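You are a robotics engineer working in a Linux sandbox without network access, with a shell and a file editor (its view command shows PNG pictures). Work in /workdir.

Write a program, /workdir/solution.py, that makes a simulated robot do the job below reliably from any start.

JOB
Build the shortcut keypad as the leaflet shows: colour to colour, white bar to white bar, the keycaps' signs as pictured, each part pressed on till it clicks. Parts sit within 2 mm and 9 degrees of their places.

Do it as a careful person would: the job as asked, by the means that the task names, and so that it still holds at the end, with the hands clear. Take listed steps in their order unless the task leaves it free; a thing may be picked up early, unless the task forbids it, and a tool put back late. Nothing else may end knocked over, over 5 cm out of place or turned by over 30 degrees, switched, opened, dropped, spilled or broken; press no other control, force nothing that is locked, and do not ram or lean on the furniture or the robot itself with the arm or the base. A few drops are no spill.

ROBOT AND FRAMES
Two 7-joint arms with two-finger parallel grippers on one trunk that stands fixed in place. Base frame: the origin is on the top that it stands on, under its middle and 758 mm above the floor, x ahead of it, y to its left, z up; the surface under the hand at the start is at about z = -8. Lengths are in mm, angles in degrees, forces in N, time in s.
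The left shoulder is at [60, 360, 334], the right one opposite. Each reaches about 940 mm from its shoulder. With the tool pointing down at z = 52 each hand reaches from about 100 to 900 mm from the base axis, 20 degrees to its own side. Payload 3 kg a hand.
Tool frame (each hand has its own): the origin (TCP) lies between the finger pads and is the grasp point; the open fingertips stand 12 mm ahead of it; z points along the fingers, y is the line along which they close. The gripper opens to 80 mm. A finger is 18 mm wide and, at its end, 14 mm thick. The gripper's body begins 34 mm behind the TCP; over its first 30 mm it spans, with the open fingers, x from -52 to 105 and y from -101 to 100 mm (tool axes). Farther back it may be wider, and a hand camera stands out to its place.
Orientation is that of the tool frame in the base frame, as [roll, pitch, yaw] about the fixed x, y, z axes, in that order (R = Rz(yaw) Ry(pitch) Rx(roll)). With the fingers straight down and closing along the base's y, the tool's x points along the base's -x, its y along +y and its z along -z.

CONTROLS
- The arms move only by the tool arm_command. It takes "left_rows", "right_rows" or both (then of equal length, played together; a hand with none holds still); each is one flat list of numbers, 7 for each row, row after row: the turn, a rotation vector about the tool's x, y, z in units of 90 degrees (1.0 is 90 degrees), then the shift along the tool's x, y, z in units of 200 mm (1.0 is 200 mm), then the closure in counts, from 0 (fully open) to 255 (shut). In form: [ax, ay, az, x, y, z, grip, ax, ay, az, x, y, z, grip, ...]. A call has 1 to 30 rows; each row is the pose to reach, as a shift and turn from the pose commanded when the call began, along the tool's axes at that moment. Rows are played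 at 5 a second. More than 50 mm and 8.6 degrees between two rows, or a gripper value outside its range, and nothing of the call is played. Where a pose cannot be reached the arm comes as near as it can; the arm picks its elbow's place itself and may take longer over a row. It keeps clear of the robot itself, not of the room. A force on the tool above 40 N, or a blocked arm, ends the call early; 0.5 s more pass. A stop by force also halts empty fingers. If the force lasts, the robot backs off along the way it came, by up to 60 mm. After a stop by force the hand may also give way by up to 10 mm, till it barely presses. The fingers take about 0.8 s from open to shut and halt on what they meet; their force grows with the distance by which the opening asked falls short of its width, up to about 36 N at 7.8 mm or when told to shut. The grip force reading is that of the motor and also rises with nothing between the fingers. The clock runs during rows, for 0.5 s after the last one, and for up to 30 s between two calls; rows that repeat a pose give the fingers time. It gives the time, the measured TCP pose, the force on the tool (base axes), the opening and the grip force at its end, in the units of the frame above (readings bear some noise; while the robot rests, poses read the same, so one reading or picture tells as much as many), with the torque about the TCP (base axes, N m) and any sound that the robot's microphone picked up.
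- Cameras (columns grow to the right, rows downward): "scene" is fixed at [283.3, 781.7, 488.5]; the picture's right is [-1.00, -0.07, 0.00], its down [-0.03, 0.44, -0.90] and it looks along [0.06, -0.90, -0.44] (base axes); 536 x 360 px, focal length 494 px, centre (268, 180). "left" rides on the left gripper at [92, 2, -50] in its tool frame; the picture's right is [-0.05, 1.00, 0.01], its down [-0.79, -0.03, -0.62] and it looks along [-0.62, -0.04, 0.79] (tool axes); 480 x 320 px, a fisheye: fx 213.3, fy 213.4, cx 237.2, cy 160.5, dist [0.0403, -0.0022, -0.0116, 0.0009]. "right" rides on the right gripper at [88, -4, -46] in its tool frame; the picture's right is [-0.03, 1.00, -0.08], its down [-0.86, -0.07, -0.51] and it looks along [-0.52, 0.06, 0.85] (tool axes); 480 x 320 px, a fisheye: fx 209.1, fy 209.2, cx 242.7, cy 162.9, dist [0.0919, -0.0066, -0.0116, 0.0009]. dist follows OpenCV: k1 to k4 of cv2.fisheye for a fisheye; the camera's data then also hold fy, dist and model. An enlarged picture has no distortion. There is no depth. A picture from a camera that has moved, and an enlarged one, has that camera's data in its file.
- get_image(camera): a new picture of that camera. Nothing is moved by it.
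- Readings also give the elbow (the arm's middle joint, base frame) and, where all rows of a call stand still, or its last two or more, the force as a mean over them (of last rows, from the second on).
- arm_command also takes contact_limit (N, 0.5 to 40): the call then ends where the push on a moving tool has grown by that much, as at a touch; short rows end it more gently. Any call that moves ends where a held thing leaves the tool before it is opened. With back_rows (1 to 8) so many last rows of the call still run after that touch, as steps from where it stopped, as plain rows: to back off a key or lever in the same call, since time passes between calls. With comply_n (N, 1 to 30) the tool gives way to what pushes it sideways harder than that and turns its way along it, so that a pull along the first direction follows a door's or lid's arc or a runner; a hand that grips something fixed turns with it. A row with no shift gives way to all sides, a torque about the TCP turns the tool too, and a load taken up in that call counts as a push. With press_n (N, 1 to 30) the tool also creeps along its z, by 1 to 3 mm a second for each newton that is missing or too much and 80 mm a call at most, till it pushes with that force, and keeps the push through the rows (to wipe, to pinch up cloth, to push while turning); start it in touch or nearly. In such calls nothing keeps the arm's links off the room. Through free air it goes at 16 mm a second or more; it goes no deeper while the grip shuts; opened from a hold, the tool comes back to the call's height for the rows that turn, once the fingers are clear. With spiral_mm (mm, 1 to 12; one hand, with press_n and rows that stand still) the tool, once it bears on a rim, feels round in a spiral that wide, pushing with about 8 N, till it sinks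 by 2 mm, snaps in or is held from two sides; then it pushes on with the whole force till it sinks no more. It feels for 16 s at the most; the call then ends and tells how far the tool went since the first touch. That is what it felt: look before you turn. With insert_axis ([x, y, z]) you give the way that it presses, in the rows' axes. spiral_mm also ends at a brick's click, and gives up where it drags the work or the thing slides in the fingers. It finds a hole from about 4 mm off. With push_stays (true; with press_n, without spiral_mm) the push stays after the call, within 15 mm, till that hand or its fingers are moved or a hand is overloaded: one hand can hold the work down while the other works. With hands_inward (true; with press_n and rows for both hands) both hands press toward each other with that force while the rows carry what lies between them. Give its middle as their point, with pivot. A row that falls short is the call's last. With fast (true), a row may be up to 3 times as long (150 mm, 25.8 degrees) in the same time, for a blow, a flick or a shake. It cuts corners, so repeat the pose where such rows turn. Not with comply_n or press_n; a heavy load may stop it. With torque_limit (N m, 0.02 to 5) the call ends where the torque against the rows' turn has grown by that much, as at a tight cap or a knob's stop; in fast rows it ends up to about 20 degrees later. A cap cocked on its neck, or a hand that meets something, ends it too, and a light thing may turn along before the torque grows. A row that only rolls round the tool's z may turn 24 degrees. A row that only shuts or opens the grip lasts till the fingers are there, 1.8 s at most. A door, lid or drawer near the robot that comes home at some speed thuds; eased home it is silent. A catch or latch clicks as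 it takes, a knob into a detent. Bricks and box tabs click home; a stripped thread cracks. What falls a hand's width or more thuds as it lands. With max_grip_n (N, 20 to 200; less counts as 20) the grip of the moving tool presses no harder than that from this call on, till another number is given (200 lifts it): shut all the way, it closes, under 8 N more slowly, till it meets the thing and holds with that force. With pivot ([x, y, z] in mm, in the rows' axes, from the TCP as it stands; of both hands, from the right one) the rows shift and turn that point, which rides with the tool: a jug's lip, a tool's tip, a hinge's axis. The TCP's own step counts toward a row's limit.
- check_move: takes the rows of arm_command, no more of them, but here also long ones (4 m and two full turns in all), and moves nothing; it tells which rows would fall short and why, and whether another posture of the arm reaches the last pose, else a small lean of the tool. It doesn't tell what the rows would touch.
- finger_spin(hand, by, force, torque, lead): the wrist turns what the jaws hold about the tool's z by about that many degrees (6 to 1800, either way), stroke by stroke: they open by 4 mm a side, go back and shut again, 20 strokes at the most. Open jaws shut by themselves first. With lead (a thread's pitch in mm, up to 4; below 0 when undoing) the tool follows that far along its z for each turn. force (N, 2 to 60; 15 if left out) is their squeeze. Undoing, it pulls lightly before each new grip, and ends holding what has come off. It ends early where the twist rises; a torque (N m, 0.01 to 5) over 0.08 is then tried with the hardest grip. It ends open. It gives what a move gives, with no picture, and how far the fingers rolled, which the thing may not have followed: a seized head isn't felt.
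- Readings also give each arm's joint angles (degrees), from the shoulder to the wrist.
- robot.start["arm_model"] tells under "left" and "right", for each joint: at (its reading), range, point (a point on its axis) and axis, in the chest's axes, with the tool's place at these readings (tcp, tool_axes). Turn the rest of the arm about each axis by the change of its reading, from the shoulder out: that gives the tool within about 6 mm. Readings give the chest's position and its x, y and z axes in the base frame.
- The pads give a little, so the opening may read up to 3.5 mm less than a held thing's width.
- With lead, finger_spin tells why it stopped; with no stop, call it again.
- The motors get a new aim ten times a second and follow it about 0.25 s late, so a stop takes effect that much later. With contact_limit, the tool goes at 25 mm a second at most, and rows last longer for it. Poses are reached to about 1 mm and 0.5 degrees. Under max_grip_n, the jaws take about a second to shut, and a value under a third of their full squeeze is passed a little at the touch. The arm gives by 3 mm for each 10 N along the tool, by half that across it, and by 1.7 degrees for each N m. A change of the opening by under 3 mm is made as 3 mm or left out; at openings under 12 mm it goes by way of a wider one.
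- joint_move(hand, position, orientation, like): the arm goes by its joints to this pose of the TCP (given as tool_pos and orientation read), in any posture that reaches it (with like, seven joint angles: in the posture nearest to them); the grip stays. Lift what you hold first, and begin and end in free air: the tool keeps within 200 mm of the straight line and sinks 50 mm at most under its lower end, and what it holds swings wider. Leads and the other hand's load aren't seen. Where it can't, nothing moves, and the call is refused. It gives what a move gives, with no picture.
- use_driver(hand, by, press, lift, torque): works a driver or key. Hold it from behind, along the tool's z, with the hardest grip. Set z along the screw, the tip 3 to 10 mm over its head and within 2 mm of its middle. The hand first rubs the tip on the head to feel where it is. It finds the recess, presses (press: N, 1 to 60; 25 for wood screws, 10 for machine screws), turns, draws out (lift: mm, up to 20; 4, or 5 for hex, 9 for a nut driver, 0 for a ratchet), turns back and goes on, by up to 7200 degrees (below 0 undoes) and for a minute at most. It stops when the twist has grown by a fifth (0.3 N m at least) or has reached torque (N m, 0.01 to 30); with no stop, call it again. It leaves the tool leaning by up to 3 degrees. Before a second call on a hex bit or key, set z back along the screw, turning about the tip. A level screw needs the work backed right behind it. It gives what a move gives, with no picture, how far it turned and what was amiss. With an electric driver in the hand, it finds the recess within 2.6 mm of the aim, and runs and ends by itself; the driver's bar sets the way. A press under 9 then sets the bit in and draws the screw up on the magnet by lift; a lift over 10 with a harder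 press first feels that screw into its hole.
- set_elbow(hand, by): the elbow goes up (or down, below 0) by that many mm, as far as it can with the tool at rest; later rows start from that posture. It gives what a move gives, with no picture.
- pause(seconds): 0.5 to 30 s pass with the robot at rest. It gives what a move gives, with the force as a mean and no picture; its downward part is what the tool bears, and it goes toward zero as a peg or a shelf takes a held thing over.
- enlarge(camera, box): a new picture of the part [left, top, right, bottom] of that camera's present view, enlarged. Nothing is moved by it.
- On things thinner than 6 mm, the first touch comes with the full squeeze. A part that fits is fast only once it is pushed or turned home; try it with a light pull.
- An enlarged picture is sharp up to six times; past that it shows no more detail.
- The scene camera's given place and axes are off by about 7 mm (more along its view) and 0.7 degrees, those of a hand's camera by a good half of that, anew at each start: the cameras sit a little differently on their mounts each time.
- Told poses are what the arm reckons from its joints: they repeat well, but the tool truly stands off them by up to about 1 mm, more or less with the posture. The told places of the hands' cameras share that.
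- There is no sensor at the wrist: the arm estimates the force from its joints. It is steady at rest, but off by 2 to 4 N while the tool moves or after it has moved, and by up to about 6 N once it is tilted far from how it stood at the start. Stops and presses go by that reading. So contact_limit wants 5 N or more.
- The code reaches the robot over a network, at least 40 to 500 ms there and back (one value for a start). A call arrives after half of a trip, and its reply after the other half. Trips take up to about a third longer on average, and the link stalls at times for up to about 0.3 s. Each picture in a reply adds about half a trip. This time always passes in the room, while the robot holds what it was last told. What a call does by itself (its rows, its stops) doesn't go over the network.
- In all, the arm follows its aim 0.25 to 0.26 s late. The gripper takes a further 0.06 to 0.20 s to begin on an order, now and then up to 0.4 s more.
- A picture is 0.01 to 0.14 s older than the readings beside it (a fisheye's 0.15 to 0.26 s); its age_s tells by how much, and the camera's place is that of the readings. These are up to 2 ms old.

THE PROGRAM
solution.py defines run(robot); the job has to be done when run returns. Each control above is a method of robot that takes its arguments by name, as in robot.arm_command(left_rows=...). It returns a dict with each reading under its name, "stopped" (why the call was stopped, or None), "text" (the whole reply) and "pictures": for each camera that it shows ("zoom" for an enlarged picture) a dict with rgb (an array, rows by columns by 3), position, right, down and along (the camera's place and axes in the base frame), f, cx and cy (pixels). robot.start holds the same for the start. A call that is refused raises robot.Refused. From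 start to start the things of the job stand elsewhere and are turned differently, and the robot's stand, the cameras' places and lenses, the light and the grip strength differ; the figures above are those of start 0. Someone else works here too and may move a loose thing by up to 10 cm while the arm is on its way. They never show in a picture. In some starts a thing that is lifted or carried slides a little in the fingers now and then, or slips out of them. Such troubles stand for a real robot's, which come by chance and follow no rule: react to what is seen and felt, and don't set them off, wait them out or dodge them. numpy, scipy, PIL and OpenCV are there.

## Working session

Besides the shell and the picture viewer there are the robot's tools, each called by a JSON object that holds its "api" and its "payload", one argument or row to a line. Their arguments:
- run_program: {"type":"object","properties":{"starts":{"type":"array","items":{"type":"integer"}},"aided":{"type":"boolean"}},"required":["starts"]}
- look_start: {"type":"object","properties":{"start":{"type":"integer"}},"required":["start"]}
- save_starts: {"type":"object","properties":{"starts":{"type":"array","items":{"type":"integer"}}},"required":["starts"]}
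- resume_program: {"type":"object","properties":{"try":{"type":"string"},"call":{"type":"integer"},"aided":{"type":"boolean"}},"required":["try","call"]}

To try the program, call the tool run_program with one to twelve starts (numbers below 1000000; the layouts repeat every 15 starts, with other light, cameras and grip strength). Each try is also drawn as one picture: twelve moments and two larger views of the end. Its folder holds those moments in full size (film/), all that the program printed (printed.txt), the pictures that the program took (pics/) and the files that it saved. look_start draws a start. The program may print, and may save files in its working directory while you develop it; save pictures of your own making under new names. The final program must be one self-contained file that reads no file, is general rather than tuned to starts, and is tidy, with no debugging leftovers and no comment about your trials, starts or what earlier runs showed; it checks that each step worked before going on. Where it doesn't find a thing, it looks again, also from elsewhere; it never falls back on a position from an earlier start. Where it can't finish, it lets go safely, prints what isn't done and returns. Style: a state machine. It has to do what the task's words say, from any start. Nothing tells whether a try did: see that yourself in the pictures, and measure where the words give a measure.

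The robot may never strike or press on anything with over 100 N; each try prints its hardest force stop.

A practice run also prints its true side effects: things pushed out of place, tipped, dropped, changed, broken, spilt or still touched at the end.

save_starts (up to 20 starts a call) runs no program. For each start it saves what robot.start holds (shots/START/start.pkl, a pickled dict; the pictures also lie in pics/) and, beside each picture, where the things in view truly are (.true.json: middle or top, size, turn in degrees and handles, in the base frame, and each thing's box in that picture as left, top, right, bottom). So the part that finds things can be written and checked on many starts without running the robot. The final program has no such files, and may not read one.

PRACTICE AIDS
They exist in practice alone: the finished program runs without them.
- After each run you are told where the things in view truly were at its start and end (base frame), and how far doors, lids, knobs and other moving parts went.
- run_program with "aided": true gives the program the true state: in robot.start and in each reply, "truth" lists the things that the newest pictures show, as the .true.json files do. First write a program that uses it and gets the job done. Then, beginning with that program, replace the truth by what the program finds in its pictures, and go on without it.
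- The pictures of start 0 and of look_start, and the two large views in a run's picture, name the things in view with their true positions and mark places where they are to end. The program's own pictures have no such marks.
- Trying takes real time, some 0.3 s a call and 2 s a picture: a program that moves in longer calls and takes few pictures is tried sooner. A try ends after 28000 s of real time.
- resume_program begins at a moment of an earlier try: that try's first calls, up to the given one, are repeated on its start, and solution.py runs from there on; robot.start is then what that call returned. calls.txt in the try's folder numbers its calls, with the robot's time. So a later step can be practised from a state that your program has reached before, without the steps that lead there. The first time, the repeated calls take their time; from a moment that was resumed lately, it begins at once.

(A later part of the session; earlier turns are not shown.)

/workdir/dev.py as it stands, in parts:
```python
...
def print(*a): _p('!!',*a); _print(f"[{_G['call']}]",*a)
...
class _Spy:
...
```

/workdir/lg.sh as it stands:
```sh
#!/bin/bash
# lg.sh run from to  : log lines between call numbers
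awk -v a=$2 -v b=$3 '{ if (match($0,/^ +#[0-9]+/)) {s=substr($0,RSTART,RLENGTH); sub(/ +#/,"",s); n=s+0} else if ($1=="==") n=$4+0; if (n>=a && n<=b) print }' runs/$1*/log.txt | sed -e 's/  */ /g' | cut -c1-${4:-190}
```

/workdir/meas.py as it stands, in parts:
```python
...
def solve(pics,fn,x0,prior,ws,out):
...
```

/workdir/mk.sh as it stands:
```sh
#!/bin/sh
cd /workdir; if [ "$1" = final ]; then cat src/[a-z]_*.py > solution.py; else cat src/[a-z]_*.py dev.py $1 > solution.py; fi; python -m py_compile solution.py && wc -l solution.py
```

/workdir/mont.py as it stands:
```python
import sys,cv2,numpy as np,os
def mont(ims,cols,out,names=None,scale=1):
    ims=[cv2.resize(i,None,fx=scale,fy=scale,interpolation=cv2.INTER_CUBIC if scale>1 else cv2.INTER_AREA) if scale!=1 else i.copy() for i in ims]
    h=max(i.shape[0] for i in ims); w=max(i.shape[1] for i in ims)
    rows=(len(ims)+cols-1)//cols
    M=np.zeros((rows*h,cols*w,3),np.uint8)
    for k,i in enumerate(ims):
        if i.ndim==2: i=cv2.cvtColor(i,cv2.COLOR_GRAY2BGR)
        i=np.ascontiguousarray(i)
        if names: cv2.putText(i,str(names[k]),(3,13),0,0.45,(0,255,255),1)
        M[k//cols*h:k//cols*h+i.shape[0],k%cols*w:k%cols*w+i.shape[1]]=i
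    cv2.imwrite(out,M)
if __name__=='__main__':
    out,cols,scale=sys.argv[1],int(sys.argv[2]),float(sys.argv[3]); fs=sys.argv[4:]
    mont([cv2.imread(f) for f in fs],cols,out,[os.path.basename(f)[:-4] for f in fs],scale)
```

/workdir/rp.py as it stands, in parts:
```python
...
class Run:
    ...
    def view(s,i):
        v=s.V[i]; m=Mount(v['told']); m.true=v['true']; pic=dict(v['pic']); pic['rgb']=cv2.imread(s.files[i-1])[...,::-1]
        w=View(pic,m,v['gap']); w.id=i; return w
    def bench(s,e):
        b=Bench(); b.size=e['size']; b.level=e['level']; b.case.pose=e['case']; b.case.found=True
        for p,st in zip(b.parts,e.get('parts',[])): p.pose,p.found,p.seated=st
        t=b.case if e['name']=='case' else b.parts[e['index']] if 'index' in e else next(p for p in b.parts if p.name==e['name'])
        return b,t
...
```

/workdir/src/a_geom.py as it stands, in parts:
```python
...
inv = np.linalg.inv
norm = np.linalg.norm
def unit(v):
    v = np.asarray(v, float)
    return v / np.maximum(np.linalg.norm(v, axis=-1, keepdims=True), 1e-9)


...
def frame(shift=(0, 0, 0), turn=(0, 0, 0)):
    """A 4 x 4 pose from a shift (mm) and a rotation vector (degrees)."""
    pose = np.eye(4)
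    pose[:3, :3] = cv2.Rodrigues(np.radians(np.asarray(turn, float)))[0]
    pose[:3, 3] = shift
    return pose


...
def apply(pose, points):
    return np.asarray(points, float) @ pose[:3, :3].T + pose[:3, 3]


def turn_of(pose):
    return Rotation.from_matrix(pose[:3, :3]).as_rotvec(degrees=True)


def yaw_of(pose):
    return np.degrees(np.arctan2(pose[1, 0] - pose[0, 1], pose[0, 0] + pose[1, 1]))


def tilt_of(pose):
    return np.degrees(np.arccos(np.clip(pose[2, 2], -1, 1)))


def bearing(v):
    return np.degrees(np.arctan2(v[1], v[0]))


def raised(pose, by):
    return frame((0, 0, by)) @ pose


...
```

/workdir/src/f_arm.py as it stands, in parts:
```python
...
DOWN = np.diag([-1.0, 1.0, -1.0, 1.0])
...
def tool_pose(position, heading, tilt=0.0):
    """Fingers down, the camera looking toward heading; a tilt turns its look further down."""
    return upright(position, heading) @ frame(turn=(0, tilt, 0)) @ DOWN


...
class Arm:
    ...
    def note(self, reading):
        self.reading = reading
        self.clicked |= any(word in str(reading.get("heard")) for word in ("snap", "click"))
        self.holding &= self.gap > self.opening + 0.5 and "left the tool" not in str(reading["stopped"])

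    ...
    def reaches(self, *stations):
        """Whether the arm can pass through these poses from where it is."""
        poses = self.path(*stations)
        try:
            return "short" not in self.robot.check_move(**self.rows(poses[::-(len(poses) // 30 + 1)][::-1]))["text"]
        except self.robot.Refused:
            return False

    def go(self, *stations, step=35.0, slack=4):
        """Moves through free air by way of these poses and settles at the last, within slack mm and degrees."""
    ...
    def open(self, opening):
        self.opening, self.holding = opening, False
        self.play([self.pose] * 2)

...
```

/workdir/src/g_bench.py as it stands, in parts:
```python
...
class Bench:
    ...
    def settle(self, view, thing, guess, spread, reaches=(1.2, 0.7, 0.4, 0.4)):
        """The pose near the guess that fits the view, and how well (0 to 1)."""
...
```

View /workdir/v/m.png

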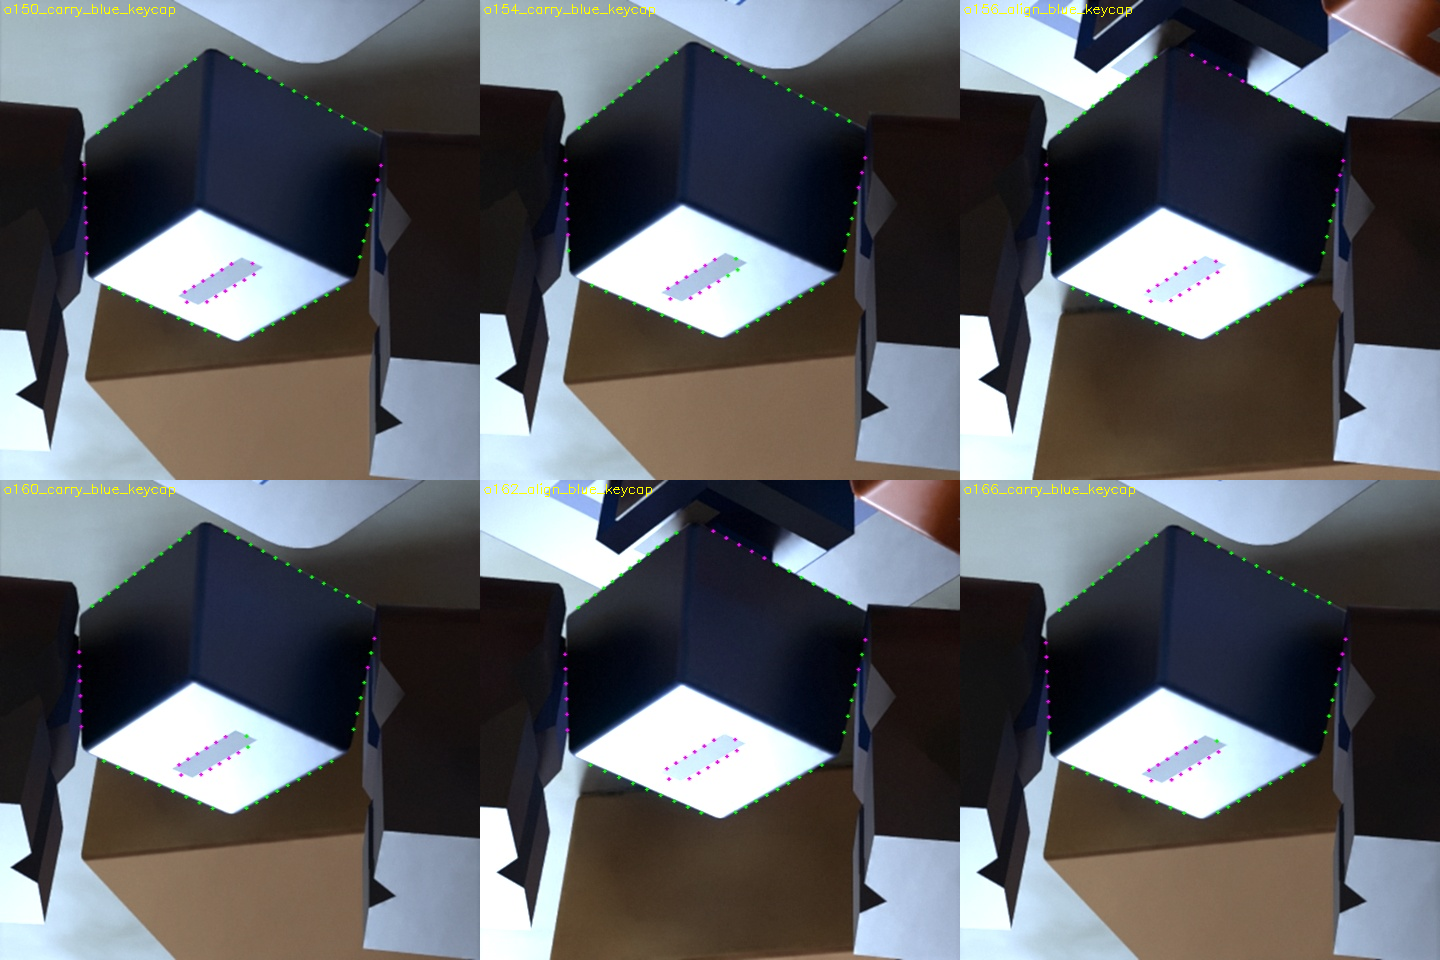

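```bash
cd /workdir && cat runs/031_start46/printed.txt runs/031_start58/printed.txt | cut -c1-200; ./lg.sh 031_start53 300 303 150;  ./lg.sh 031_start56 136 143 130; ./lg.sh 031_start56 355 373 130 | grep -v settle; ./lg.sh 031_start56 417 424 130 | grep -v settle
```

```text
[259] Setback in change_arm: no way leads there
[430] Setback in align: the case is not where it was
[827] The keypad is built.
['calibrate', 'survey', 'calibrate', 'set_down:blue switch', 'find_case', 'survey', 'survey', 'survey', 'survey'] pics 277 real 664
[393] Setback in approach: the red keycap is not where it was
[523] Setback in approach: the knob is not where it was
[666] The keypad is built.
['calibrate', 'survey', 'push:purple switch', 'survey', 'survey', 'survey', 'push:knob'] pics 224 real 609
== grip call 300 t=362 real=315 left blue switch
 #301 3r [243.9, -48.3, 49.0] F [0.7, -0.7, -0.9] gap 20.7 
 CENTRE 0.6 [244. -48.22 33.93] calls 1 first [0.7 0.22] left [-0.1 -0.08]
 #302 10r {'contact_limit': 5} [243.2, -48.8, 38.2] F [0.6, -0.7, 0.4] gap 20.7 ['stopped in row 9 (left hand): the force on the tool changed by as mu
!! Setback in grip: the way down to the blue switch is blocked
== recover call 302 t=367 real=317 left blue switch
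 #303 3r [243.8, -48.4, 56.8] F [1.8, 0.7, -0.7] gap 20.7 
== prepare call 303 t=368 real=320 left blue switch
 PLAN cost 3.0 left yaw None rest [287.66 -73.45 16.09][ 0. 0. 120.] grasp 0/0 twist 6 radius 448 hand 92 fingers [23.79 16.13]
 #136 8r [267.7, 196.5, 27.1] F [-2.6, -3.4, 8.0] gap 13.4 
== press call 136 t=153 real=148 right yellow switch
 #137 4r [267.7, 196.5, 27.1] F [-3.4, -5.6, 12.6] gap 13.2 
 #138 4r [267.7, 196.5, 27.1] F [-3.4, -4.9, 16.2] gap 13.2 
 #139 4r [267.7, 196.5, 27.1] F [-4.2, -7.0, 20.8] gap 13.2 
 #140 4r [267.5, 196.6, 25.9] F [-2.4, -8.3, 21.9] gap 13.2 
 #141 4r [267.5, 196.3, 22.4] F [0.1, -0.2, 0.5] gap 13.2 ['heard: snap', 'stopped in row 3 (right hand): the force on the tool pa
== release call 141 t=160 real=155 right yellow switch
 #142 2r [267.5, 196.1, 22.7] F [0.2, 0.3, -0.6] gap 23.2 
 #143 4r [267.3, 196.2, 55.3] F [-0.5, -0.2, 0.6] gap 23.2 
== check call 143 t=162 real=157 right yellow switch
 find v41 case q=1.00 [288.47 175.86 10.83][ 0. -0. 135.6] d [ 0.22 -0.08 0.03][-0. -0. 0.] 
 settle v42 yellow switch q=0.95 [267.38 196.58 6.18][ 0. -0. 135.4] d [-0.11 -0.05 0.04][-0. -0. -0.2] hue 0.00
 settle v42 yellow switch q=0.95 [267.39 196.57 6.19][ 0. -0. 135.4] d [-0.12 -0.05 -0.74][-0. -0. -0.2] hue 0.00
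 settle v42 yellow switch q=0.52 [266.15 197.78 6.32][ -0. -0. 135.8] d [ 1.61 -0.05 -1.42][-0. 0. 0.1] hue 0.00
 settle v42 yellow switch q=0.45 [265.43 198.49 6.26][ -0. -0. 135.8] d [ 2.62 -0.05 -2.27][-0. 0. 0.2] hue 0.00
 settle v42 yellow switch q=0.46 [265.33 198.58 6.42][ -0. -0. 135.9] d [ 2.75 -0.05 -2.91][-0. 0. 0.3] hue 0.00
 settle v42 yellow switch q=0.33 [264.66 199.23 6.54][ -0. -0. 136.] d [ 3.69 -0.04 -3.6 ][-0. 0. 0.4] hue 0.00
 STAND yellow switch -0.06 [-0.11 -0.05 0.04][-0. -0. -0.2]
 #355 3r [316.0, 202.0, 32.8] F [-0.6, -0.7, -0.5] gap 13.4 
 find v91 case q=0.96 [287.93 175.64 10.8 ][ -0. 0. 135.4] d [-0.02 0.06 0. ][-0. 0. 0.] 
 find_held v92 orange switch q=0.94 [315.44 202.65 13.18][ -0.3 0. 135.3] d [-0.3 -0.01 0.23][ 0. 0.3 -0.1] hue 0.00
 #358 3r [315.1, 203.3, 32.8] F [-1.1, -0.6, -0.8] gap 13.4 
 #359 3r [315.9, 203.3, 32.7] F [-2.3, 0.4, -0.5] gap 13.4 
 #360 3r [315.5, 203.3, 32.5] F [-0.9, -1.3, -0.3] gap 13.4 
 CENTRE 0.25 [315.4 203.14 25.71] calls 3 first [ 0.6 -1.14] left [0.1 0.16]
== insert call 360 t=404 real=375 right orange switch
 #361 7r [316.0, 203.0, 29.4] F [0.2, -2.5, 4.9] gap 13.4 
== press call 361 t=406 real=377 right orange switch
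 #362 4r [316.0, 203.0, 29.4] F [-0.6, -4.8, 9.7] gap 13.2 
 #363 4r [316.0, 203.0, 29.4] F [-1.4, -7.1, 14.3] gap 13.2 
 #364 4r [316.0, 203.0, 29.3] F [-1.8, -8.0, 20.1] gap 13.2 
 #365 4r [315.9, 203.3, 28.0] F [-2.8, -8.5, 22.4] gap 13.2 
 #366 4r [315.9, 203.4, 27.0] F [-4.0, -7.1, 23.7] gap 13.2 
 #367 3r [315.9, 203.4, 26.8] F [-1.4, -5.8, 25.4] gap 13.2 
 #368 3r [315.8, 203.4, 26.6] F [-1.9, -6.9, 27.5] gap 13.2 
 #369 3r [315.8, 203.3, 26.4] F [-2.3, -8.0, 30.0] gap 13.2 
 #370 10r [315.5, 202.6, 24.1] F [-1.2, -0.2, 1.0] gap 13.2 ['stopped in row 3 (right hand): the force on the tool passed its limi
== release call 370 t=418 real=388 right orange switch
 #371 2r [315.6, 202.7, 24.0] F [-1.0, 0.3, 1.4] gap 23.2 
 #372 4r [315.4, 202.3, 55.9] F [-0.9, -0.4, 0.0] gap 23.2 
== check call 372 t=421 real=390 right orange switch
 find v93 case q=0.98 [287.48 175.32 10.81][ -0. 0. 135.2] d [0.1 0.54 0.01][ 0. 0. -0.1] 
 STAND orange switch 0.95 [-0.24 -0.24 1.26][-0. 0. 0.3]
 #417 4r [336.6, 181.8, 26.7] F [-3.4, -6.8, 25.0] gap 13.2 
 #418 3r [336.6, 181.7, 26.6] F [-3.2, -5.9, 27.8] gap 13.2 
 #419 3r [336.6, 181.7, 26.3] F [-3.3, -6.9, 29.8] gap 13.2 
 #420 10r [336.2, 180.9, 24.1] F [-1.4, -0.4, 0.5] gap 13.2 ['stopped in row 6 (right hand): the force on the tool passed its limi
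== release call 420 t=479 real=438 right blue switch
 #421 2r [336.2, 181.0, 24.2] F [-1.3, -0.2, -0.3] gap 18.2 
 #422 4r [336.6, 180.5, 55.6] F [-1.0, -0.5, -0.7] gap 18.2 
== check call 422 t=482 real=440 right blue switch
 find v103 case q=0.96 [286.97 175.35 10.79][ -0. 0. 135.1] d [ 0.32 0.43 -0.01][ 0. 0. -0.1] 
 STAND blue switch 1.04 [-0.26 -0.15 1.38][-0. 0. -0.3]
== push call 424 t=482 real=442 right blue switch
```

```bash
cd /workdir && ./lg.sh 031_start46 225 275 170 | grep -v "settle" | awk '/check:/{c++; if(c>6) next} 1' | head -60; ./lg.sh 031_start46 424 445 150 | grep -v settle | head -20
```

```text
 #225 4r [268.8, -171.2, 26.5] F [0.2, 0.5, 9.9] gap 13.8 
 #226 4r [268.8, -171.1, 26.3] F [-0.8, -1.0, 18.6] gap 13.8 
 #227 4r [268.9, -171.5, 25.4] F [-0.2, -1.8, 22.4] gap 13.8 ['heard: snap']
 #228 8r [269.0, -171.5, 25.7] F [2.3, 1.7, -2.5] gap 13.8 
== release call 228 t=226 real=205 right red switch
 #229 2r [268.7, -171.3, 26.0] F [2.2, 1.6, 0.2] gap 23.6 
 #230 4r [268.3, -171.7, 55.9] F [0.4, 1.6, -0.4] gap 23.6 
== check call 230 t=230 real=207 right red switch
 find v80 case q=1.00 [ 299.06 -160.38 10.62][-0. -0. 20.6] d [ 0.45 -0.69 0.02][-0. -0. 0.4] 
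 STAND red switch -0.01 [-0.27 0.01 0.38][-0. -0. -0.2]
== prepare call 232 t=230 real=209 right orange keycap
 PLAN cost 7.3 right yaw None rest [ 384.91 -391.8 14.74][ 0. 0. -45.] grasp 0/12 twist 37 radius 229 hand 99 fingers [21.15 3.05]
 check: right hand would fall short: row 1, 2, 3, 4, 5, 6, 7, 8, 9 (row 1: the arm would meet the robot's body; short by 26.0 mm and 7.0 degrees; another posture of the a
== prepare call 233 t=230 real=210 right orange keycap
 PLAN cost 7.3 right yaw None rest [ 384.91 -391.8 14.74][ -0. -0. -90.] grasp 37/0 twist 73 radius 230 hand 99 fingers [32.22 11.37]
 check: right hand would fall short: row 1, 2, 3, 4, 5, 6, 7, 8, 9, 10, 11, 12, 13 (row 1: the arm would meet the robot's body; short by 17.0 mm and 8.0 degrees; another 
== prepare call 234 t=230 real=211 right orange keycap
 PLAN cost 7.3 right yaw None rest [ 384.91 -391.8 14.74][ -0. -0. -90.] grasp -37/0 twist 89 radius 230 hand 99 fingers [32.22 6.83]
 check: right hand would fall short: row 1, 2, 3, 4, 5, 6, 7, 8, 9, 10, 11, 12, 13, 14, 15 (row 1: the arm would meet the robot's body; short by 15.0 mm and 8.0 degrees; 
== prepare call 235 t=230 real=212 right orange keycap
 PLAN cost 7.3 right yaw None rest [ 384.91 -391.8 14.74][ 0. 0. 90.] grasp -37/0 twist -91 radius 230 hand 99 fingers [32.22 6.83]
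 check: right hand would fall short: row 1, 2, 3, 4, 5, 6, 7, 8, 9, 10 (row 1: the arm would meet the robot's body; short by 23.0 mm and 8.0 degrees; another posture of t
== prepare call 236 t=230 real=214 right orange keycap
 PLAN cost 7.3 right yaw None rest [ 384.91 -391.8 14.74][ 0. 0. 90.] grasp 37/0 twist -107 radius 230 hand 99 fingers [32.22 11.37]
 check: right hand would fall short: row 1, 2, 3, 4, 5, 6, 7, 8, 9, 10, 11, 12 (row 1: the arm would meet the robot's body; short by 18.0 mm and 8.0 degrees; another post
== prepare call 237 t=230 real=215 right purple switch
 PLAN cost 7.7 left yaw 0 rest None grasp 0/12 twist -144 radius 741 hand 99 fingers [23.99 10.99]
== change_arm call 237 t=230 real=215 right purple switch
 #240 12r [355.4, -320.6, 297.3] F [-0.3, 1.0, -2.3] gap 79.6 
 #241 elbow [17.0, -421.9, 652.0] 
 #242 17r [209.1, -359.1, 699.7] F [1.2, 1.5, -1.0] gap 79.6 
 check: left hand would fall short: row 20, 21, 22, 23, 24 (row 20: the arm is stretched; short by 13.0 mm and 1.0 degrees; another posture of the arm reaches the last po
!! Setback in change_arm: no way leads there
== recover call 259 t=245 real=228 left purple switch
 #260 2r [208.5, 360.0, 700.0] F [-1.7, 0.3, -2.8] gap 80.0 
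== calibrate call 260 t=248 real=228 left purple switch
 #263 30r [327.9, -210.8, 450.7] F [-0.2, -0.2, -1.3] gap 80.0 
 #264 10r [330.2, -208.4, 172.3] F [-0.7, -1.0, -0.5] gap 80.0 
 find v82 case q=0.83 [ 296.24 -159.65 4.98][-0.2 0.2 20.5] d [ -7.58 17.51 -30.64][-0.1 0.2 -0.1] 
 #268 10r [297.2, -166.2, 82.9] F [-0.1, -1.0, 0.3] gap 80.0 
 find v83 case q=0.78 [ 295.96 -161.69 4.82][-0.1 0.5 20.6] d [-10.17 1.95 -15.17][ 0. 0.5 -0. ] 
 #272 10r [294.1, -178.7, 195.5] F [-0.6, 0.3, -2.3] gap 80.0 
 #273 elbow [72.1, 154.0, 587.1] 
 find v84 case q=0.85 [ 300.09 -162.21 4.43][-0.1 0.2 20.4] d [ -0.9 -3.73 -32.42][-0. 0.2 -0.2] 
 #425 12r [326.7, -151.3, 47.7] F [0.7, 0.7, 0.2] gap 22.3 
 #426 elbow [139.2, -241.9, 628.0] 
 find v116 case q=0.81 [ 298.21 -161.82 10.58][-0. 0. 20.6] d [-0.05 0.57 -0.02][-0. 0. 0.1] 
 find_held v117 yellow keycap q=0.99 [ 326.35 -150.89 35. ][-0. 0.3 20.6] d [ 0.55 0. -0.48][ 0.1 0.1 -0.1] hue 0.01
== align call 428 t=442 real=370 right yellow keycap
 #429 4r [326.2, -150.6, 35.4] F [1.0, 1.2, -0.9] gap 22.3 
 find v118 case q=0.49 [ 298.01 -162.03 10.59][-0. 0. 20.7] d [-0.26 -0.12 -0.01][-0. 0. 0.] 
!! Setback in align: the case is not where it was
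== recover call 430 t=443 real=372 right yellow keycap
 #431 3r [326.7, -150.6, 55.8] F [1.0, 0.2, 0.1] gap 22.3 
== find_case call 431 t=445 real=373 right yellow keycap
 #434 11r [336.8, -251.7, 312.8] F [-0.5, 0.9, 0.2] gap 22.3 
 #435 elbow [15.0, -423.1, 650.9] 
 find v120 case q=0.90 [ 298.21 -161.67 10.84][-0.1 0.1 20.6] d [ -4.04 13.29 -47.17][-0.1 0.1 37.6] 
== carry call 437 t=449 real=378 right yellow keycap
 #439 12r [326.9, -151.0, 48.3] F [1.2, -0.9, -0.3] gap 22.3 
 find v121 case q=0.87 [ 298.13 -161.78 10.57][-0. 0. 20.6] d [-0.15 -0.14 -0.03][ 0. 0. -0.] 
 find_held v122 yellow keycap q=0.99 [ 327.14 -150.96 35.26][-0.3 -0. 20.4] d [ 0.23 0.2 -0.19][0.1 0. 0.1] hue 0.01
== align call 441 t=453 real=382 right yellow keycap
 #442 4r [326.8, -150.6, 35.7] F [1.2, 2.3, -0.5] gap 22.3 
```

```bash
cd /workdir && python - <<'E'
import pickle,numpy as np
s=pickle.load(open('shots/0/start.pkl','rb'))
np.set_printoptions(precision=2,suppress=True,linewidth=200)
for side in('left','right'):
    m=s['arm_model'][side]
    for k,v in m.items(): print(side,k,np.array(v).round(2).tolist())
E
cat > x4.py <<'E'
def run(robot):
    side='right' if robot.start['right_tool_pos'][2]<500 else 'left'
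    robot.start["pictures"][side]=robot.get_image(camera=side)["pictures"][side]
    spy=_Spy(robot); arm=Arm(spy,side)
    def st(t): r=arm.reading; print(t,r['clock'],r[side+'_tool_pos'],r[side+'_orientation'],r[side+'_joint angles'],r[side+'_elbow'],r['stopped'] if 'stopped' in r else '')
    st('start'); p0=arm.pose
    out=arm.shoulder+unit(p0[:2,3]-arm.shoulder)*400
    up=tool_pose((*p0[:2,3],250),yaw_of(p0@DOWN)); high=tool_pose((*out,280),yaw_of(p0@DOWN))
    print(arm.reaches(up),arm.reaches(high))
    try: arm.go(high,slack=60)
    except Trouble as t: print(t)
    st('high')
    arm.note(robot.set_elbow(hand=side,by=300)); st('elbow')
    r=arm.reading; like=list(r[side+'_joint angles']); like[0]=float(bearing(out-arm.shoulder)); like[2]=like[4]=0
    r=robot.joint_move(hand=side,position=r[side+'_tool_pos'],orientation=r[side+'_orientation'],like=like); arm.note(r); st('joint'); print(r['text'][:300])
    arm.go(raised(p0,20)); st('back')
E
./mk.sh x4.py
```

```text
left at [17.16, 0.82, 4.94, 116.57, -0.09, 62.62, 22.17]
left range [[-164.0, 164.0], [-99.0, 99.0], [-164.0, 164.0], [6.0, 174.0], [-164.0, 164.0], [-33.0, 179.0], [-209.0, 119.0]]
left point [[60.0, 360.0, 0.0], [60.0, 360.0, 0.0], [64.3, 358.7, 316.0], [140.7, 327.6, 314.8], [491.8, 184.9, 211.5], [491.8, 184.9, 211.5], [573.3, 151.8, 104.5]]
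left axis [[0.0, 0.0, -1.0], [0.3, 0.96, 0.0], [-0.01, 0.0, -1.0], [0.38, 0.93, -0.0], [-0.82, 0.33, 0.46], [0.38, 0.93, 0.0], [-0.0, -0.0, 1.0]]
1755 solution.pyTraceback (most recent call last):
  File "<stdin>", line 6, in <module>
numpy._core._exceptions._UFuncOutputCastingError: Cannot cast ufunc 'multiply' output from dtype('float64') to dtype('bool') with casting rule 'same_kind'
```

```bash
cd /workdir && sed -i 's/like\[0\]=float(bearing(out-arm.shoulder))/like[0]=float(bearing(out-arm.shoulder)*robot.start["arm_model"][side]["axis"][0][2])/' x4.py && ./mk.sh x4.py; python - <<'E'
import pickle,numpy as np
s=pickle.load(open('shots/0/start.pkl','rb'))
print(s['arm_model']['right'])
E
```

```text
1755 solution.py
{'at': [-0.39, -25.25, 2.39, 153.85, 1.3, 51.36, 0.88], 'range': [[-164.0, 164.0], [-99.0, 99.0], [-164.0, 164.0], [6.0, 174.0], [-164.0, 164.0], [-33.0, 179.0], [-209.0, 119.0]], 'point': [[60.0, -360.0, 0.0], [60.0, -360.0, 0.0], [-74.8, -359.1, 285.8], [-0.2, -356.2, 321.0], [351.2, -348.4, 145.8], [351.2, -348.4, 145.8], [439.2, -346.9, 38.8]], 'axis': [[0.0, 0.0, 1.0], [0.0068, 1.0, 0.0], [-0.4265, 0.0029, 0.9045], [-0.0309, 0.9994, -0.0178], [0.7812, 0.0131, -0.6241], [-0.0168, 0.9999, -0.0001], [0.0004, -0.0001, -1.0]], 'slides': [False, False, False, False, False, False, False], 'tcp': [439.3, -346.9, -61.2], 'tool_axes': [[-1.0, -0.0014, -0.0004], [-0.0014, 1.0, -0.0001], [0.0004, -0.0001, -1.0]]}
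```

{"api": "resume_program", "payload": {
  "try": "031_start46",
  "call": 230,
  "aided": true
}}

```text
start 46: the program ran to its end; ended at 238 s after 7 calls; force stops 0; side effects: none; picture: runs/034_start46/film.png
truly, at the start (base frame, mm): keypad case middle [321.0, -156.0, 6.0], turned 20.0 degrees; red key switch middle [341.0, -360.0, 21.0], turned 16.0 degrees; red keycap middle [396.0, -362.0, 19.0], turned -97.0 degrees; green key switch middle [354.0, -411.0, 21.0], turned -8.0 degrees; green keycap middle [343.0, -321.0, 19.0], turned 154.0 degrees; yellow key switch middle [385.0, -315.0, 21.0], turned 143.0 degrees; yellow keycap middle [332.0, -452.0, 19.0], turned 9.0 degrees; blue key switch middle [415.0, -388.0, 21.0], turned 40.0 degrees; blue keycap middle [432.0, -417.0, 19.0], turned 1.0 degrees; orange key switch middle [382.0, -431.0, 21.0], turned 39.0 degrees; orange keycap middle [289.0, -376.0, 19.0], turned -13.0 degrees; purple key switch middle [285.0, -345.0, 21.0], turned 8.0 degrees; purple keycap middle [319.0, -399.0, 19.0], turned -16.0 degrees; volume knob middle [316.0, -510.0, 21.0], turned 77.0 degrees; volume knob middle [394.0, -488.0, 21.0], turned 37.0 degrees; display middle [432.0, -472.0, 21.0], turned 107.0 degrees
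truly, at the end (base frame, mm): keypad case middle [320.0, -157.0, 6.0], turned 20.0 degrees; red key switch middle [271.0, -171.0, 13.0], turned 21.0 degrees; red keycap middle [395.0, -362.0, 19.0], turned -97.0 degrees; green key switch middle [299.0, -160.0, 13.0], turned 20.0 degrees; green keycap middle [343.0, -321.0, 19.0], turned 154.0 degrees; yellow key switch middle [328.0, -150.0, 13.0], turned 21.0 degrees; yellow keycap middle [332.0, -452.0, 19.0], turned 9.0 degrees; blue key switch middle [415.0, -388.0, 21.0], turned 40.0 degrees; blue keycap middle [432.0, -417.0, 19.0], turned 1.0 degrees; orange key switch middle [382.0, -431.0, 21.0], turned 39.0 degrees; orange keycap middle [289.0, -376.0, 19.0], turned -13.0 degrees; purple key switch middle [285.0, -345.0, 21.0], turned 8.0 degrees; purple keycap middle [319.0, -399.0, 19.0], turned -16.0 degrees; volume knob middle [316.0, -510.0, 21.0], turned 77.0 degrees; volume knob middle [394.0, -488.0, 21.0], turned 37.0 degrees; display middle [286.0, -124.0, 11.0], turned 20.0 degrees
[0] start 229.9 [268.4, -171.4, 55.9] [179.7, -12.0, -159.5] [116.8, -63.7, -103.7, 161.5, -81.1, 64.2, 69.6] [263.1, -584.9, 456.0] None
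[2] False True
[3] high 232.7 [356.5, -90.4, 279.9] [-179.8, -0.3, -159.4] [118.9, -63.5, -67.0, 144.4, -56.3, 81.1, 65.5] [256.0, -558.1, 503.9] None
[3] elbow 234.6 [356.9, -90.7, 279.7] [179.8, -0.1, -159.4] [75.5, -25.8, -32.9, 149.3, -16.8, 53.9, 34.7] [84.9, -444.0, 648.8] None
[3] joint 236.1 [357.2, -91.2, 279.5] [179.6, -0.2, -159.3] [51.3, -22.0, -9.2, 149.7, -3.8, 52.1, 24.4] [43.1, -401.9, 657.9] None
[3] clock: 236.1
left_tool_pos: [208.7, 359.9, 699.9]
left_orientation: [179.9, -0.1, -179.6]
left_wrist_force: [-0.1, -0.5, -1.4]
left_wrist_torque: [0.0, 0.18, -0.06]
left_finger_gap: 80.0
left_gripper_force: 0.1
left_joint angles: [33.2, -51.2, -7.9, 100.1, -8.2, 130.6, 23.3]
left_elbow: [-97.0, 475.
[4] back 238.3 [268.6, -171.8, 75.6] [180.0, -11.7, -159.7] [53.6, -2.1, -12.1, 169.5, 9.5, 23.7, 12.2] [115.1, -315.2, 653.0] None
```

{"api": "resume_program", "payload": {
  "try": "031_start45",
  "call": 286,
  "aided": true
}}

```text
start 45: the program crashed; ended at 318 s after 8 calls; force stops 0; side effects: none; picture: runs/035_start45/film.png
truly, at the start (base frame, mm): keypad case middle [241.0, 143.0, 8.0], turned -107.0 degrees; red key switch middle [150.0, -74.0, 23.0], turned -109.0 degrees; red keycap middle [281.0, -14.0, 21.0], turned -119.0 degrees; green key switch middle [193.0, -131.0, 23.0], turned 162.0 degrees; green keycap middle [155.0, -26.0, 21.0], turned -110.0 degrees; yellow key switch middle [260.0, -55.0, 23.0], turned 73.0 degrees; yellow keycap middle [202.0, -90.0, 21.0], turned -6.0 degrees; blue key switch middle [132.0, -131.0, 23.0], turned 36.0 degrees; blue keycap middle [236.0, -111.0, 21.0], turned -83.0 degrees; orange key switch middle [168.0, 9.0, 23.0], turned 7.0 degrees; orange keycap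 middle [206.0, -48.0, 21.0], turned -53.0 degrees; purple key switch middle [223.0, -13.0, 23.0], turned 19.0 degrees; purple keycap middle [251.0, -152.0, 21.0], turned -170.0 degrees; volume knob middle [132.0, -166.0, 23.0], turned 83.0 degrees; volume knob middle [176.0, -199.0, 23.0], turned -13.0 degrees; display middle [242.0, -206.0, 22.0], turned 84.0 degrees
truly, at the end (base frame, mm): keypad case middle [242.0, 141.0, 8.0], turned -106.0 degrees; red key switch middle [261.0, 191.0, 14.0], turned -106.0 degrees; red keycap middle [281.0, -14.0, 21.0], turned -119.0 degrees; green key switch middle [252.0, 161.0, 14.0], turned -106.0 degrees; green keycap middle [155.0, -27.0, 21.0], turned -110.0 degrees; yellow key switch middle [243.0, 131.0, 14.0], turned -105.0 degrees; yellow keycap middle [202.0, -90.0, 21.0], turned -6.0 degrees; blue key switch middle [132.0, -131.0, 23.0], turned 36.0 degrees; blue keycap middle [236.0, -111.0, 21.0], turned -83.0 degrees; orange key switch middle [212.0, 172.0, 14.0], turned -106.0 degrees; orange keycap middle [206.0, -48.0, 21.0], turned -53.0 degrees; purple key switch middle [204.0, 142.0, 14.0], turned -106.0 degrees; purple keycap middle [251.0, -152.0, 21.0], turned -170.0 degrees; volume knob middle [132.0, -166.0, 23.0], turned 83.0 degrees; volume knob middle [176.0, -199.0, 23.0], turned -13.0 degrees; display middle [290.0, 150.0, 13.0], turned -106.0 degrees
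[0] start 311.2 [213.4, 174.5, 56.4] [179.9, -12.2, 73.7] [154.5, 22.5, -74.7, 173.7, 55.3, 19.6, -82.7] [-33.1, 226.9, 618.2] None
[2] False False
[3] the arm fell short of its pose
[3] high 312.4 [222.7, 163.9, 73.0] [179.8, -11.5, 73.7] [163.8, 22.2, -88.3, 173.7, 46.1, 22.2, -77.9] [-34.1, 247.2, 625.9] None
[3] elbow 313.4 [222.7, 163.9, 73.0] [179.7, -11.5, 73.7] [163.8, 22.2, -88.2, 173.7, 46.2, 22.1, -77.9] [-34.1, 247.2, 625.9] None
[3] joint 316.4 [223.0, 163.8, 73.0] [179.7, -11.4, 73.6] [96.9, -6.8, -53.0, 173.7, -46.1, 22.0, -17.5] [123.9, 340.0, 653.8] None
[3] clock: 316.4
left_tool_pos: [223.0, 163.8, 73.0]
left_orientation: [179.7, -11.4, 73.6]
left_wrist_force: [-2.3, 0.6, 0.7]
left_wrist_torque: [-0.19, -0.05, 0.05]
left_finger_gap: 24.2
left_gripper_force: 0.0
left_joint angles: [96.9, -6.8, -53.0, 173.7, -46.1, 22.0, -17.5]
left_elbow: [123.9, 340.0
Traceback (most recent call last):
  File "solution.py", line 1755, in run
    arm.go(raised(p0,20)); st('back')
    ~~~~~~^^^^^^^^^^^^^^^
  File "solution.py", line 715, in go
    raise Trouble("the arm fell short of its pose")
<run_path>.Trouble: the arm fell short of its pose
```

```bash
cd /workdir && cat > t18.py <<'E'
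exec(open('rp.py').read())
S=pickle.load(open('shots/0/start.pkl','rb'))
def fk(side,q):
    m=S['arm_model'][side]; T=frame((0,0,334))
    for a,p,q0,qq in zip(m['axis'],m['point'],m['at'],q): T=T@frame(p,np.array(a)*(qq-q0))@frame(-np.array(p))
    E=frame(m['tcp']); E[:3,:3]=np.array(m['tool_axes']).T
    return T@E
def err(side,q,T):
    P=fk(side,q); return np.r_[(T-P)[:3,3],3*turn_of(T@inv(P))]
def ik(side,q,T):
    q=np.array(q,float)
    for _ in range(30):
        e=err(side,q,T)
        if norm(e)<.01: break
        J=np.array([(e-err(side,q+1e-3*s,T))/1e-3 for s in np.eye(7)]).T
        d=J.T@np.linalg.solve(J@J.T+.01*np.eye(6),e); q+=d*min(1,10/abs(d).max())
    return q
if __name__=='__main__':
  for side,q in(('right',[116.8,-63.7,-103.7,161.5,-81.1,64.2,69.6]),('left',[154.5,22.5,-74.7,173.7,55.3,19.6,-82.7]),('right',[75.5,-25.8,-32.9,149.3,-16.8,53.9,34.7])):
   for step in(25,45,180):
    qq=np.array(q); T=fk(side,qq); m=S['arm_model'][side]; sh=np.array(m['point'][0][:2])
    print(side,step,T[:3,3])
    for k in range(8):
        ch=np.zeros(7); ch[0]=m['axis'][0][2]*bearing(apply(T,(0,0,-207))[:2]-sh)-qq[0]; ch[2]=-qq[2]
        if abs(ch).max()<20: break
        q2=ik(side,qq+ch*min(1,step/abs(ch).max()),T)
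        dev=np.array([-err(side,qq+(q2-qq)*t,T) for t in np.linspace(0,1,11)])
        print('  ',q2.round(0),dev[5][:3].round(1),(dev[5][3:]/3).round(1)); qq=q2
E
python t18.py
```

```text
right 25 [ 268.51 -171.65   55.64]
   [ 117.  -62. -104.  162.  -80.   62.   69.] [-0. -0. -0.] [-0.  0.  0.]
   [ 118.  -59. -104.  162.  -79.   60.   69.] [-0. -0. -0.] [-0.  0.  0.]
   [ 119.  -57. -104.  162.  -78.   58.   68.] [-0. -0. -0.] [-0.  0.  0.]
   [ 119.  -55. -104.  162.  -76.   56.   68.] [-0. -0. -0.] [-0.  0.  0.]
   [ 120.  -52. -104.  162.  -75.   53.   67.] [-0.1 -0.  -0. ] [-0.  0.  0.]
   [ 121.  -49. -105.  162.  -74.   51.   67.] [-0.1 -0.  -0. ] [-0.  0.  0.]
   [ 122.  -47. -105.  162.  -72.   48.   66.] [-0.1 -0.  -0. ] [-0.  0.  0.]
   [ 123.  -44. -105.  163.  -70.   46.   65.] [-0.1 -0.  -0. ] [-0.  0.  0.]
right 45 [ 268.51 -171.65   55.64]
   [ 120.  -53. -104.  162.  -76.   54.   68.] [-0.9 -0.1 -0.2] [-0.   0.2  0.1]
   [ 124.  -40. -106.  163.  -67.   43.   63.] [-1.8 -0.2 -0.3] [-0.1  0.4  0.2]
   [ 131.  -26. -108.  165.  -53.   30.   54.] [-3.6 -0.1 -0.6] [-0.1  0.8  0.3]
   [ 141.  -14. -112.  168.  -30.   22.   39.] [-4.1  0.4 -1.1] [-0.2  1.   0.2]
   [ 151.   -9. -117.  169.  -14.   20.   27.] [-1.1 -0.1 -0.8] [-0.2  0.3  0. ]
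   [ 152.   -8. -118.  169.  -13.   19.   27.] [-0. -0. -0.] [-0.  0.  0.]
   [ 152.   -8. -118.  169.  -13.   19.   27.] [ 0.  0. -0.] [-0. -0.  0.]
   [ 152.   -8. -118.  169.  -13.   19.   27.] [ 0.  0. -0.] [-0. -0.  0.]
right 180 [ 268.51 -171.65   55.64]
   [ 87.   5. -41. 168.  24.  21.   1.] [ 6.2 23.2 77.3] [4.9 4.7 2.5]
   [ 43.   3.   0. 169.  14.  20.   9.] [-1.6 -0.9 -1.8] [-0.2  0.4 -0. ]
left 25 [213.11 174.44  56.2 ]
   [153.  19. -76. 175.  47.  16. -77.] [0.2 0.3 0.1] [ 0.1 -0.   0. ]
   [152.  17. -77. 176.  41.  15. -73.] [0.1 0.1 0.1] [ 0. -0.  0.]
   [152.  15. -79. 176.  36.  14. -70.] [0.1 0.  0. ] [ 0. -0.  0.]
   [152.  14. -80. 176.  33.  13. -68.] [0. 0. 0.] [ 0. -0.  0.]
   [152.  14. -80. 177.  30.  13. -66.] [0. 0. 0.] [ 0. -0.  0.]
   [152.  13. -81. 177.  28.  13. -65.] [0. 0. 0.] [ 0. -0.  0.]
   [152.  13. -82. 177.  27.  12. -64.] [0. 0. 0.] [ 0. -0.  0.]
   [152.  13. -82. 177.  26.  12. -63.] [0. 0. 0.] [ 0. -0.  0.]
left 45 [213.11 174.44  56.2 ]
   [152.  15. -79. 176.  36.  14. -69.] [1.4 1.1 0.6] [ 0.4 -0.1  0.1]
   [152.  12. -83. 177.  24.  12. -62.] [0.4 0.  0.2] [ 0.1 -0.   0. ]
   [153.  11. -86. 177.  15.  11. -56.] [ 0.2 -0.   0.1] [ 0. -0.  0.]
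   [153.  10. -90. 178.   6.  11. -50.] [ 0.1 -0.1  0. ] [ 0. -0.  0.]
   [153.   8. -95. 178.  -6.  11. -43.] [ 0.1 -0.2  0.1] [0. 0. 0.]
   [ 157.    3. -108.  176.  -34.   13.  -24.] [-0.5 -2.   0.5] [-0.   0.2  0. ]
   [115.  -1. -70. 175. -47.  16. -15.] [-2.9  2.5 -3.1] [0.6 0.6 0. ]
   [ 75.  -1. -29. 175. -45.  16. -17.] [ 0.4 -0.3  0.5] [-0.1 -0.1  0. ]
left 180 [213.11 174.44  56.2 ]
   [ 96.  -1. -51. 175. -45.  16. -16.] [ -6.7  13.8 -16.9] [7.1 4.2 1. ]
   [ 52.  -1.  -6. 175. -44.  16. -17.] [ 0.2 -0.2  0.3] [-0. -0.  0.]
right 25 [356.73 -90.51 280.02]
   [ 55. -22. -13. 150.  -6.  52.  26.] [ 0.2 -0.2  3.1] [ 0.1 -0.3 -0. ]
right 45 [356.73 -90.51 280.02]
   [ 48. -22.  -6. 150.  -3.  52.  24.] [ 0.3 -0.4  5.3] [ 0.2 -0.5 -0. ]
right 180 [356.73 -90.51 280.02]
   [ 48. -22.  -6. 150.  -3.  52.  24.] [ 0.3 -0.4  5.3] [ 0.2 -0.5 -0. ]
```

```bash
cd /workdir && python - <<'E'
exec(open('rp.py').read())
L=[]
for d in sorted(glob.glob('runs/031*')+glob.glob('runs/029*')):
    r=Run(d[5:])
    for e in r.log:
        if e['name']=='case' and e['state'] in('align','carry','check'): L.append((e['q'],f"{d}/o{e['view']:03d}_{e['state']}_case.jpg"))
L.sort(); print(np.percentile([q for q,_ in L],[1,5,25,50])); print(L[:8])
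import subprocess
subprocess.run(['python','mont.py','v/m.png','4','0.9']+[f for _,f in L[:8]])
E
```

```text
[0.62 0.78 0.89 0.96]
[(np.float64(0.49194585473387414), 'runs/031_start46/o118_align_case.jpg'), (np.float64(0.5507592773559026), 'runs/031_start54/o060_align_case.jpg'), (np.float64(0.5793793687086749), 'runs/031_start46/o272_carry_case.jpg'), (np.float64(0.5846257902808785), 'runs/031_start46/o123_align_case.jpg'), (np.float64(0.5906827061729298), 'runs/031_start54/o062_check_case.jpg'), (np.float64(0.6131246877982713), 'runs/031_start54/o066_carry_case.jpg'), (np.float64(0.6223485052454188), 'runs/031_start46/o274_align_case.jpg'), (np.float64(0.6679740060474768), 'runs/031_start54/o028_carry_case.jpg')]
```

View /workdir/v/m.png

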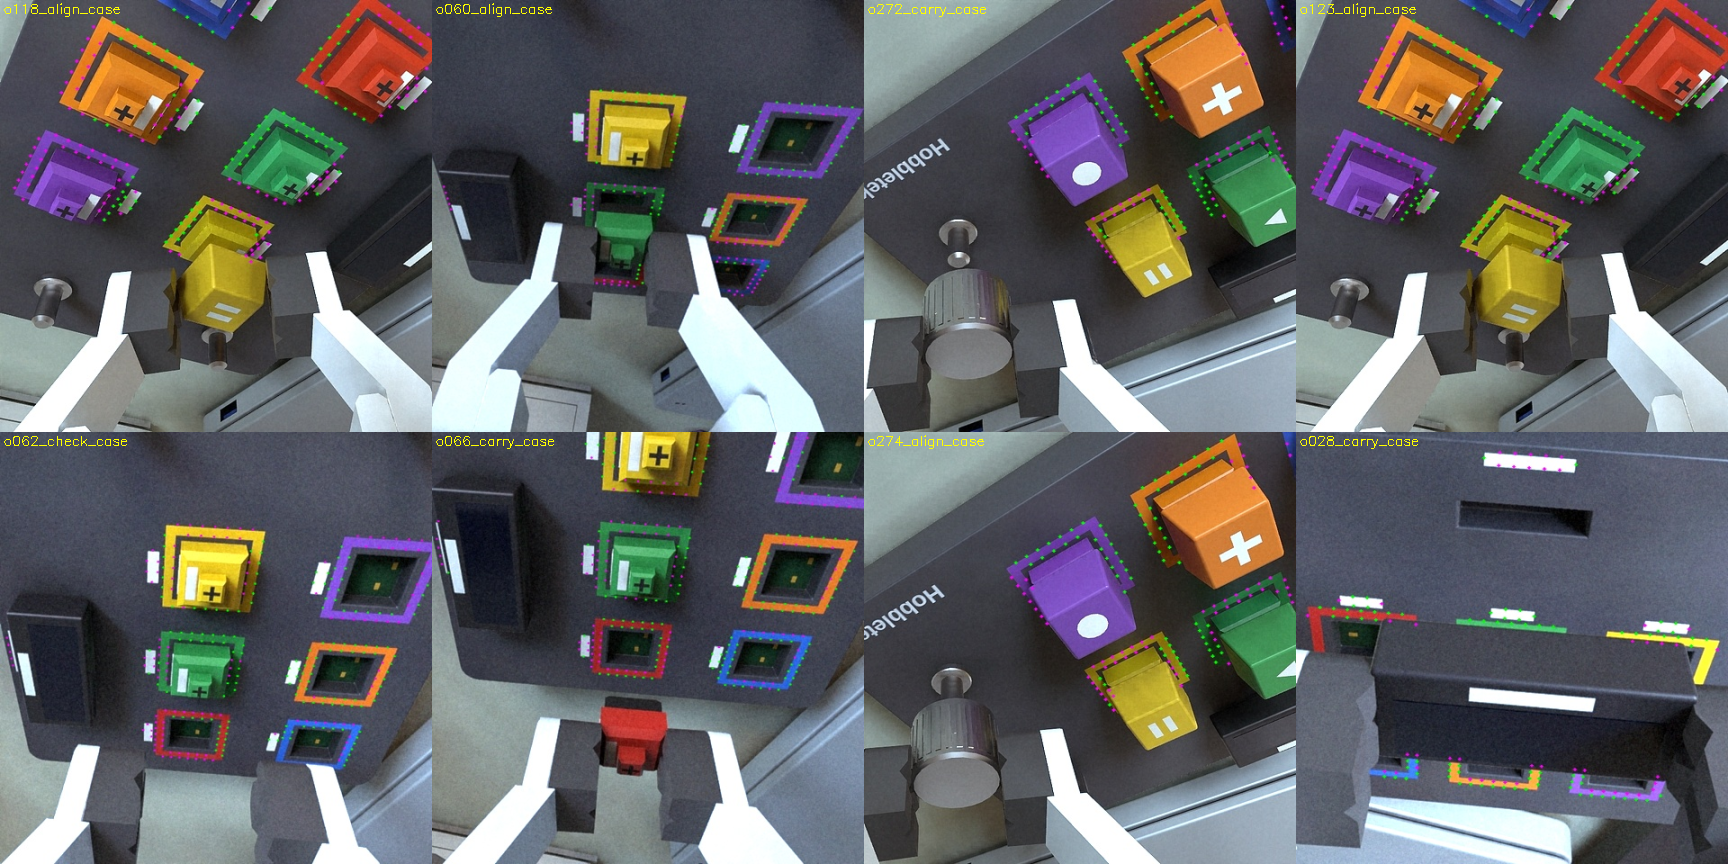

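```bash
cd /workdir && nproc && cat > t19.py <<'E'
exec(open('rp.py').read())
from multiprocessing import Pool
cv2.setNumThreads(1)
def one(d):
    r=Run(d[5:]); R=[]
    for e in r.log:
        if e['name']=='case' and e['state'] in('align',):
            b,t=r.bench(e); v=r.view(e['view'])
            p,q=b.settle(v,t,e['pose'],(3,3,2,.02,.02,2)); p2,q2=b.settle(v,t,p,(3,3,2,1,1,2))
            R.append((e['q'],q,q2,p[2,3]-e['level'],tilt_of(p2),v.tool[2,3]))
    if not R: return d
    R=np.array(R); return f"{d} q {R[:,:3].mean(0)} dz {R[:,3].mean():.2f}±{R[:,3].std():.2f} tilt {np.median(R[:,4]):.2f} {R[:,3].round(1)}"
for o in Pool(4).map(one,sorted(glob.glob('runs/031*')+glob.glob('runs/029*'))): print(o)
E
OMP_NUM_THREADS=1 python t19.py
```

```text
2
runs/029_start31 q [0.94 0.96 0.96] dz 0.20±0.08 tilt 0.10 [0.1 0.2 0.2 0.3]
runs/029_start33 q [0.91 0.92 0.93] dz 0.08±0.19 tilt 0.23 [-0.1 -0.2  0.  -0.1  0.2  0.2 -0.   0.   0.1 -0.1 -0.2  0.3  0.2  0.2  0.5  0.1]
runs/029_start35 q [0.93 0.95 0.95] dz -0.19±0.19 tilt 0.06 [-0.2 -0.1 -0.4 -0.  -0.5 -0.2 -0.1 -0.6 -0.  -0.2 -0.2 -0.1  0.1  0.  -0.1 -0.5]
runs/029_start37 q [0.94 0.94 0.94] dz -0.04±0.16 tilt 0.08 [-0.3 -0.2  0.1  0.1 -0.   0.1 -0.1 -0.1 -0.3  0.3 -0.  -0.   0.1 -0.  -0.2]
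runs/029_start39 q [0.98 0.98 0.98] dz 0.07±0.11 tilt 0.06 [-0.   0.1  0.2  0.2 -0.1 -0. ]
runs/029_start42 q [0.99 0.99 0.99] dz -0.07±0.13 tilt 0.07 [-0.2 -0.  -0.1  0.2 -0.1 -0.4 -0.1 -0.1 -0.   0. ]
runs/031_start45 q [0.97 0.97 0.97] dz 0.05±0.12 tilt 0.06 [-0.1 -0.1  0.1  0.1  0.1  0.2]
runs/031_start46 q [0.82 0.96 0.96] dz -0.54±0.25 tilt 0.11 [-0.3 -0.5  0.2 -0.2 -0.3 -0.4 -0.5 -0.7 -0.9 -0.8 -0.4 -0.6 -0.5 -0.7 -0.7 -0.7 -0.5 -0.6 -0.6 -0.7 -0.8]
runs/031_start53 q [0.89 0.9  0.9 ] dz -0.04±0.15 tilt 0.15 [-0.  -0.3  0.2  0.  -0.2 -0.3  0.   0.   0.1  0.1 -0.1  0.2 -0.1 -0.   0.  -0.   0.  -0.2 -0.2 -0.2 -0. ]
runs/031_start54 q [0.78 0.97 0.98] dz -0.50±0.11 tilt 0.11 [-0.5 -0.6 -0.6 -0.5 -0.3 -0.5 -0.4 -0.6 -0.4]
runs/031_start55 q [1.   0.99 0.99] dz -0.14±0.09 tilt 0.07 [-0.  -0.2 -0.1 -0.2 -0.1 -0.2]
runs/031_start56 q [0.96 0.97 0.97] dz 0.18±0.14 tilt 0.04 [ 0.2 -0.   0.3  0.3  0.3 -0.1  0.1  0.1  0.1  0.2  0.3  0.1  0.   0.   0.1  0.2  0.2  0.3  0.5  0.3  0.2  0.4 -0.   0.3  0.2]
runs/031_start57 q [0.92 0.93 0.93] dz 0.18±0.20 tilt 0.13 [ 0.3  0.2  0.1  0.1  0.5  0.5  0.1  0.3  0.2 -0.   0.3  0.4  0.2  0.2  0.   0.2 -0.  -0.4  0.3  0.3 -0.1]
runs/031_start58 q [0.91 0.91 0.92] dz 0.05±0.11 tilt 0.05 [ 0.2  0.   0.3  0.1  0.1  0.1 -0.2 -0.1 -0.   0.2 -0.1  0.2  0.1 -0.1  0.   0. ]
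runs/031_start59 q [0.96 0.97 0.97] dz -0.01±0.19 tilt 0.05 [ 0.  -0.   0.1  0.3 -0.2 -0.3]
```

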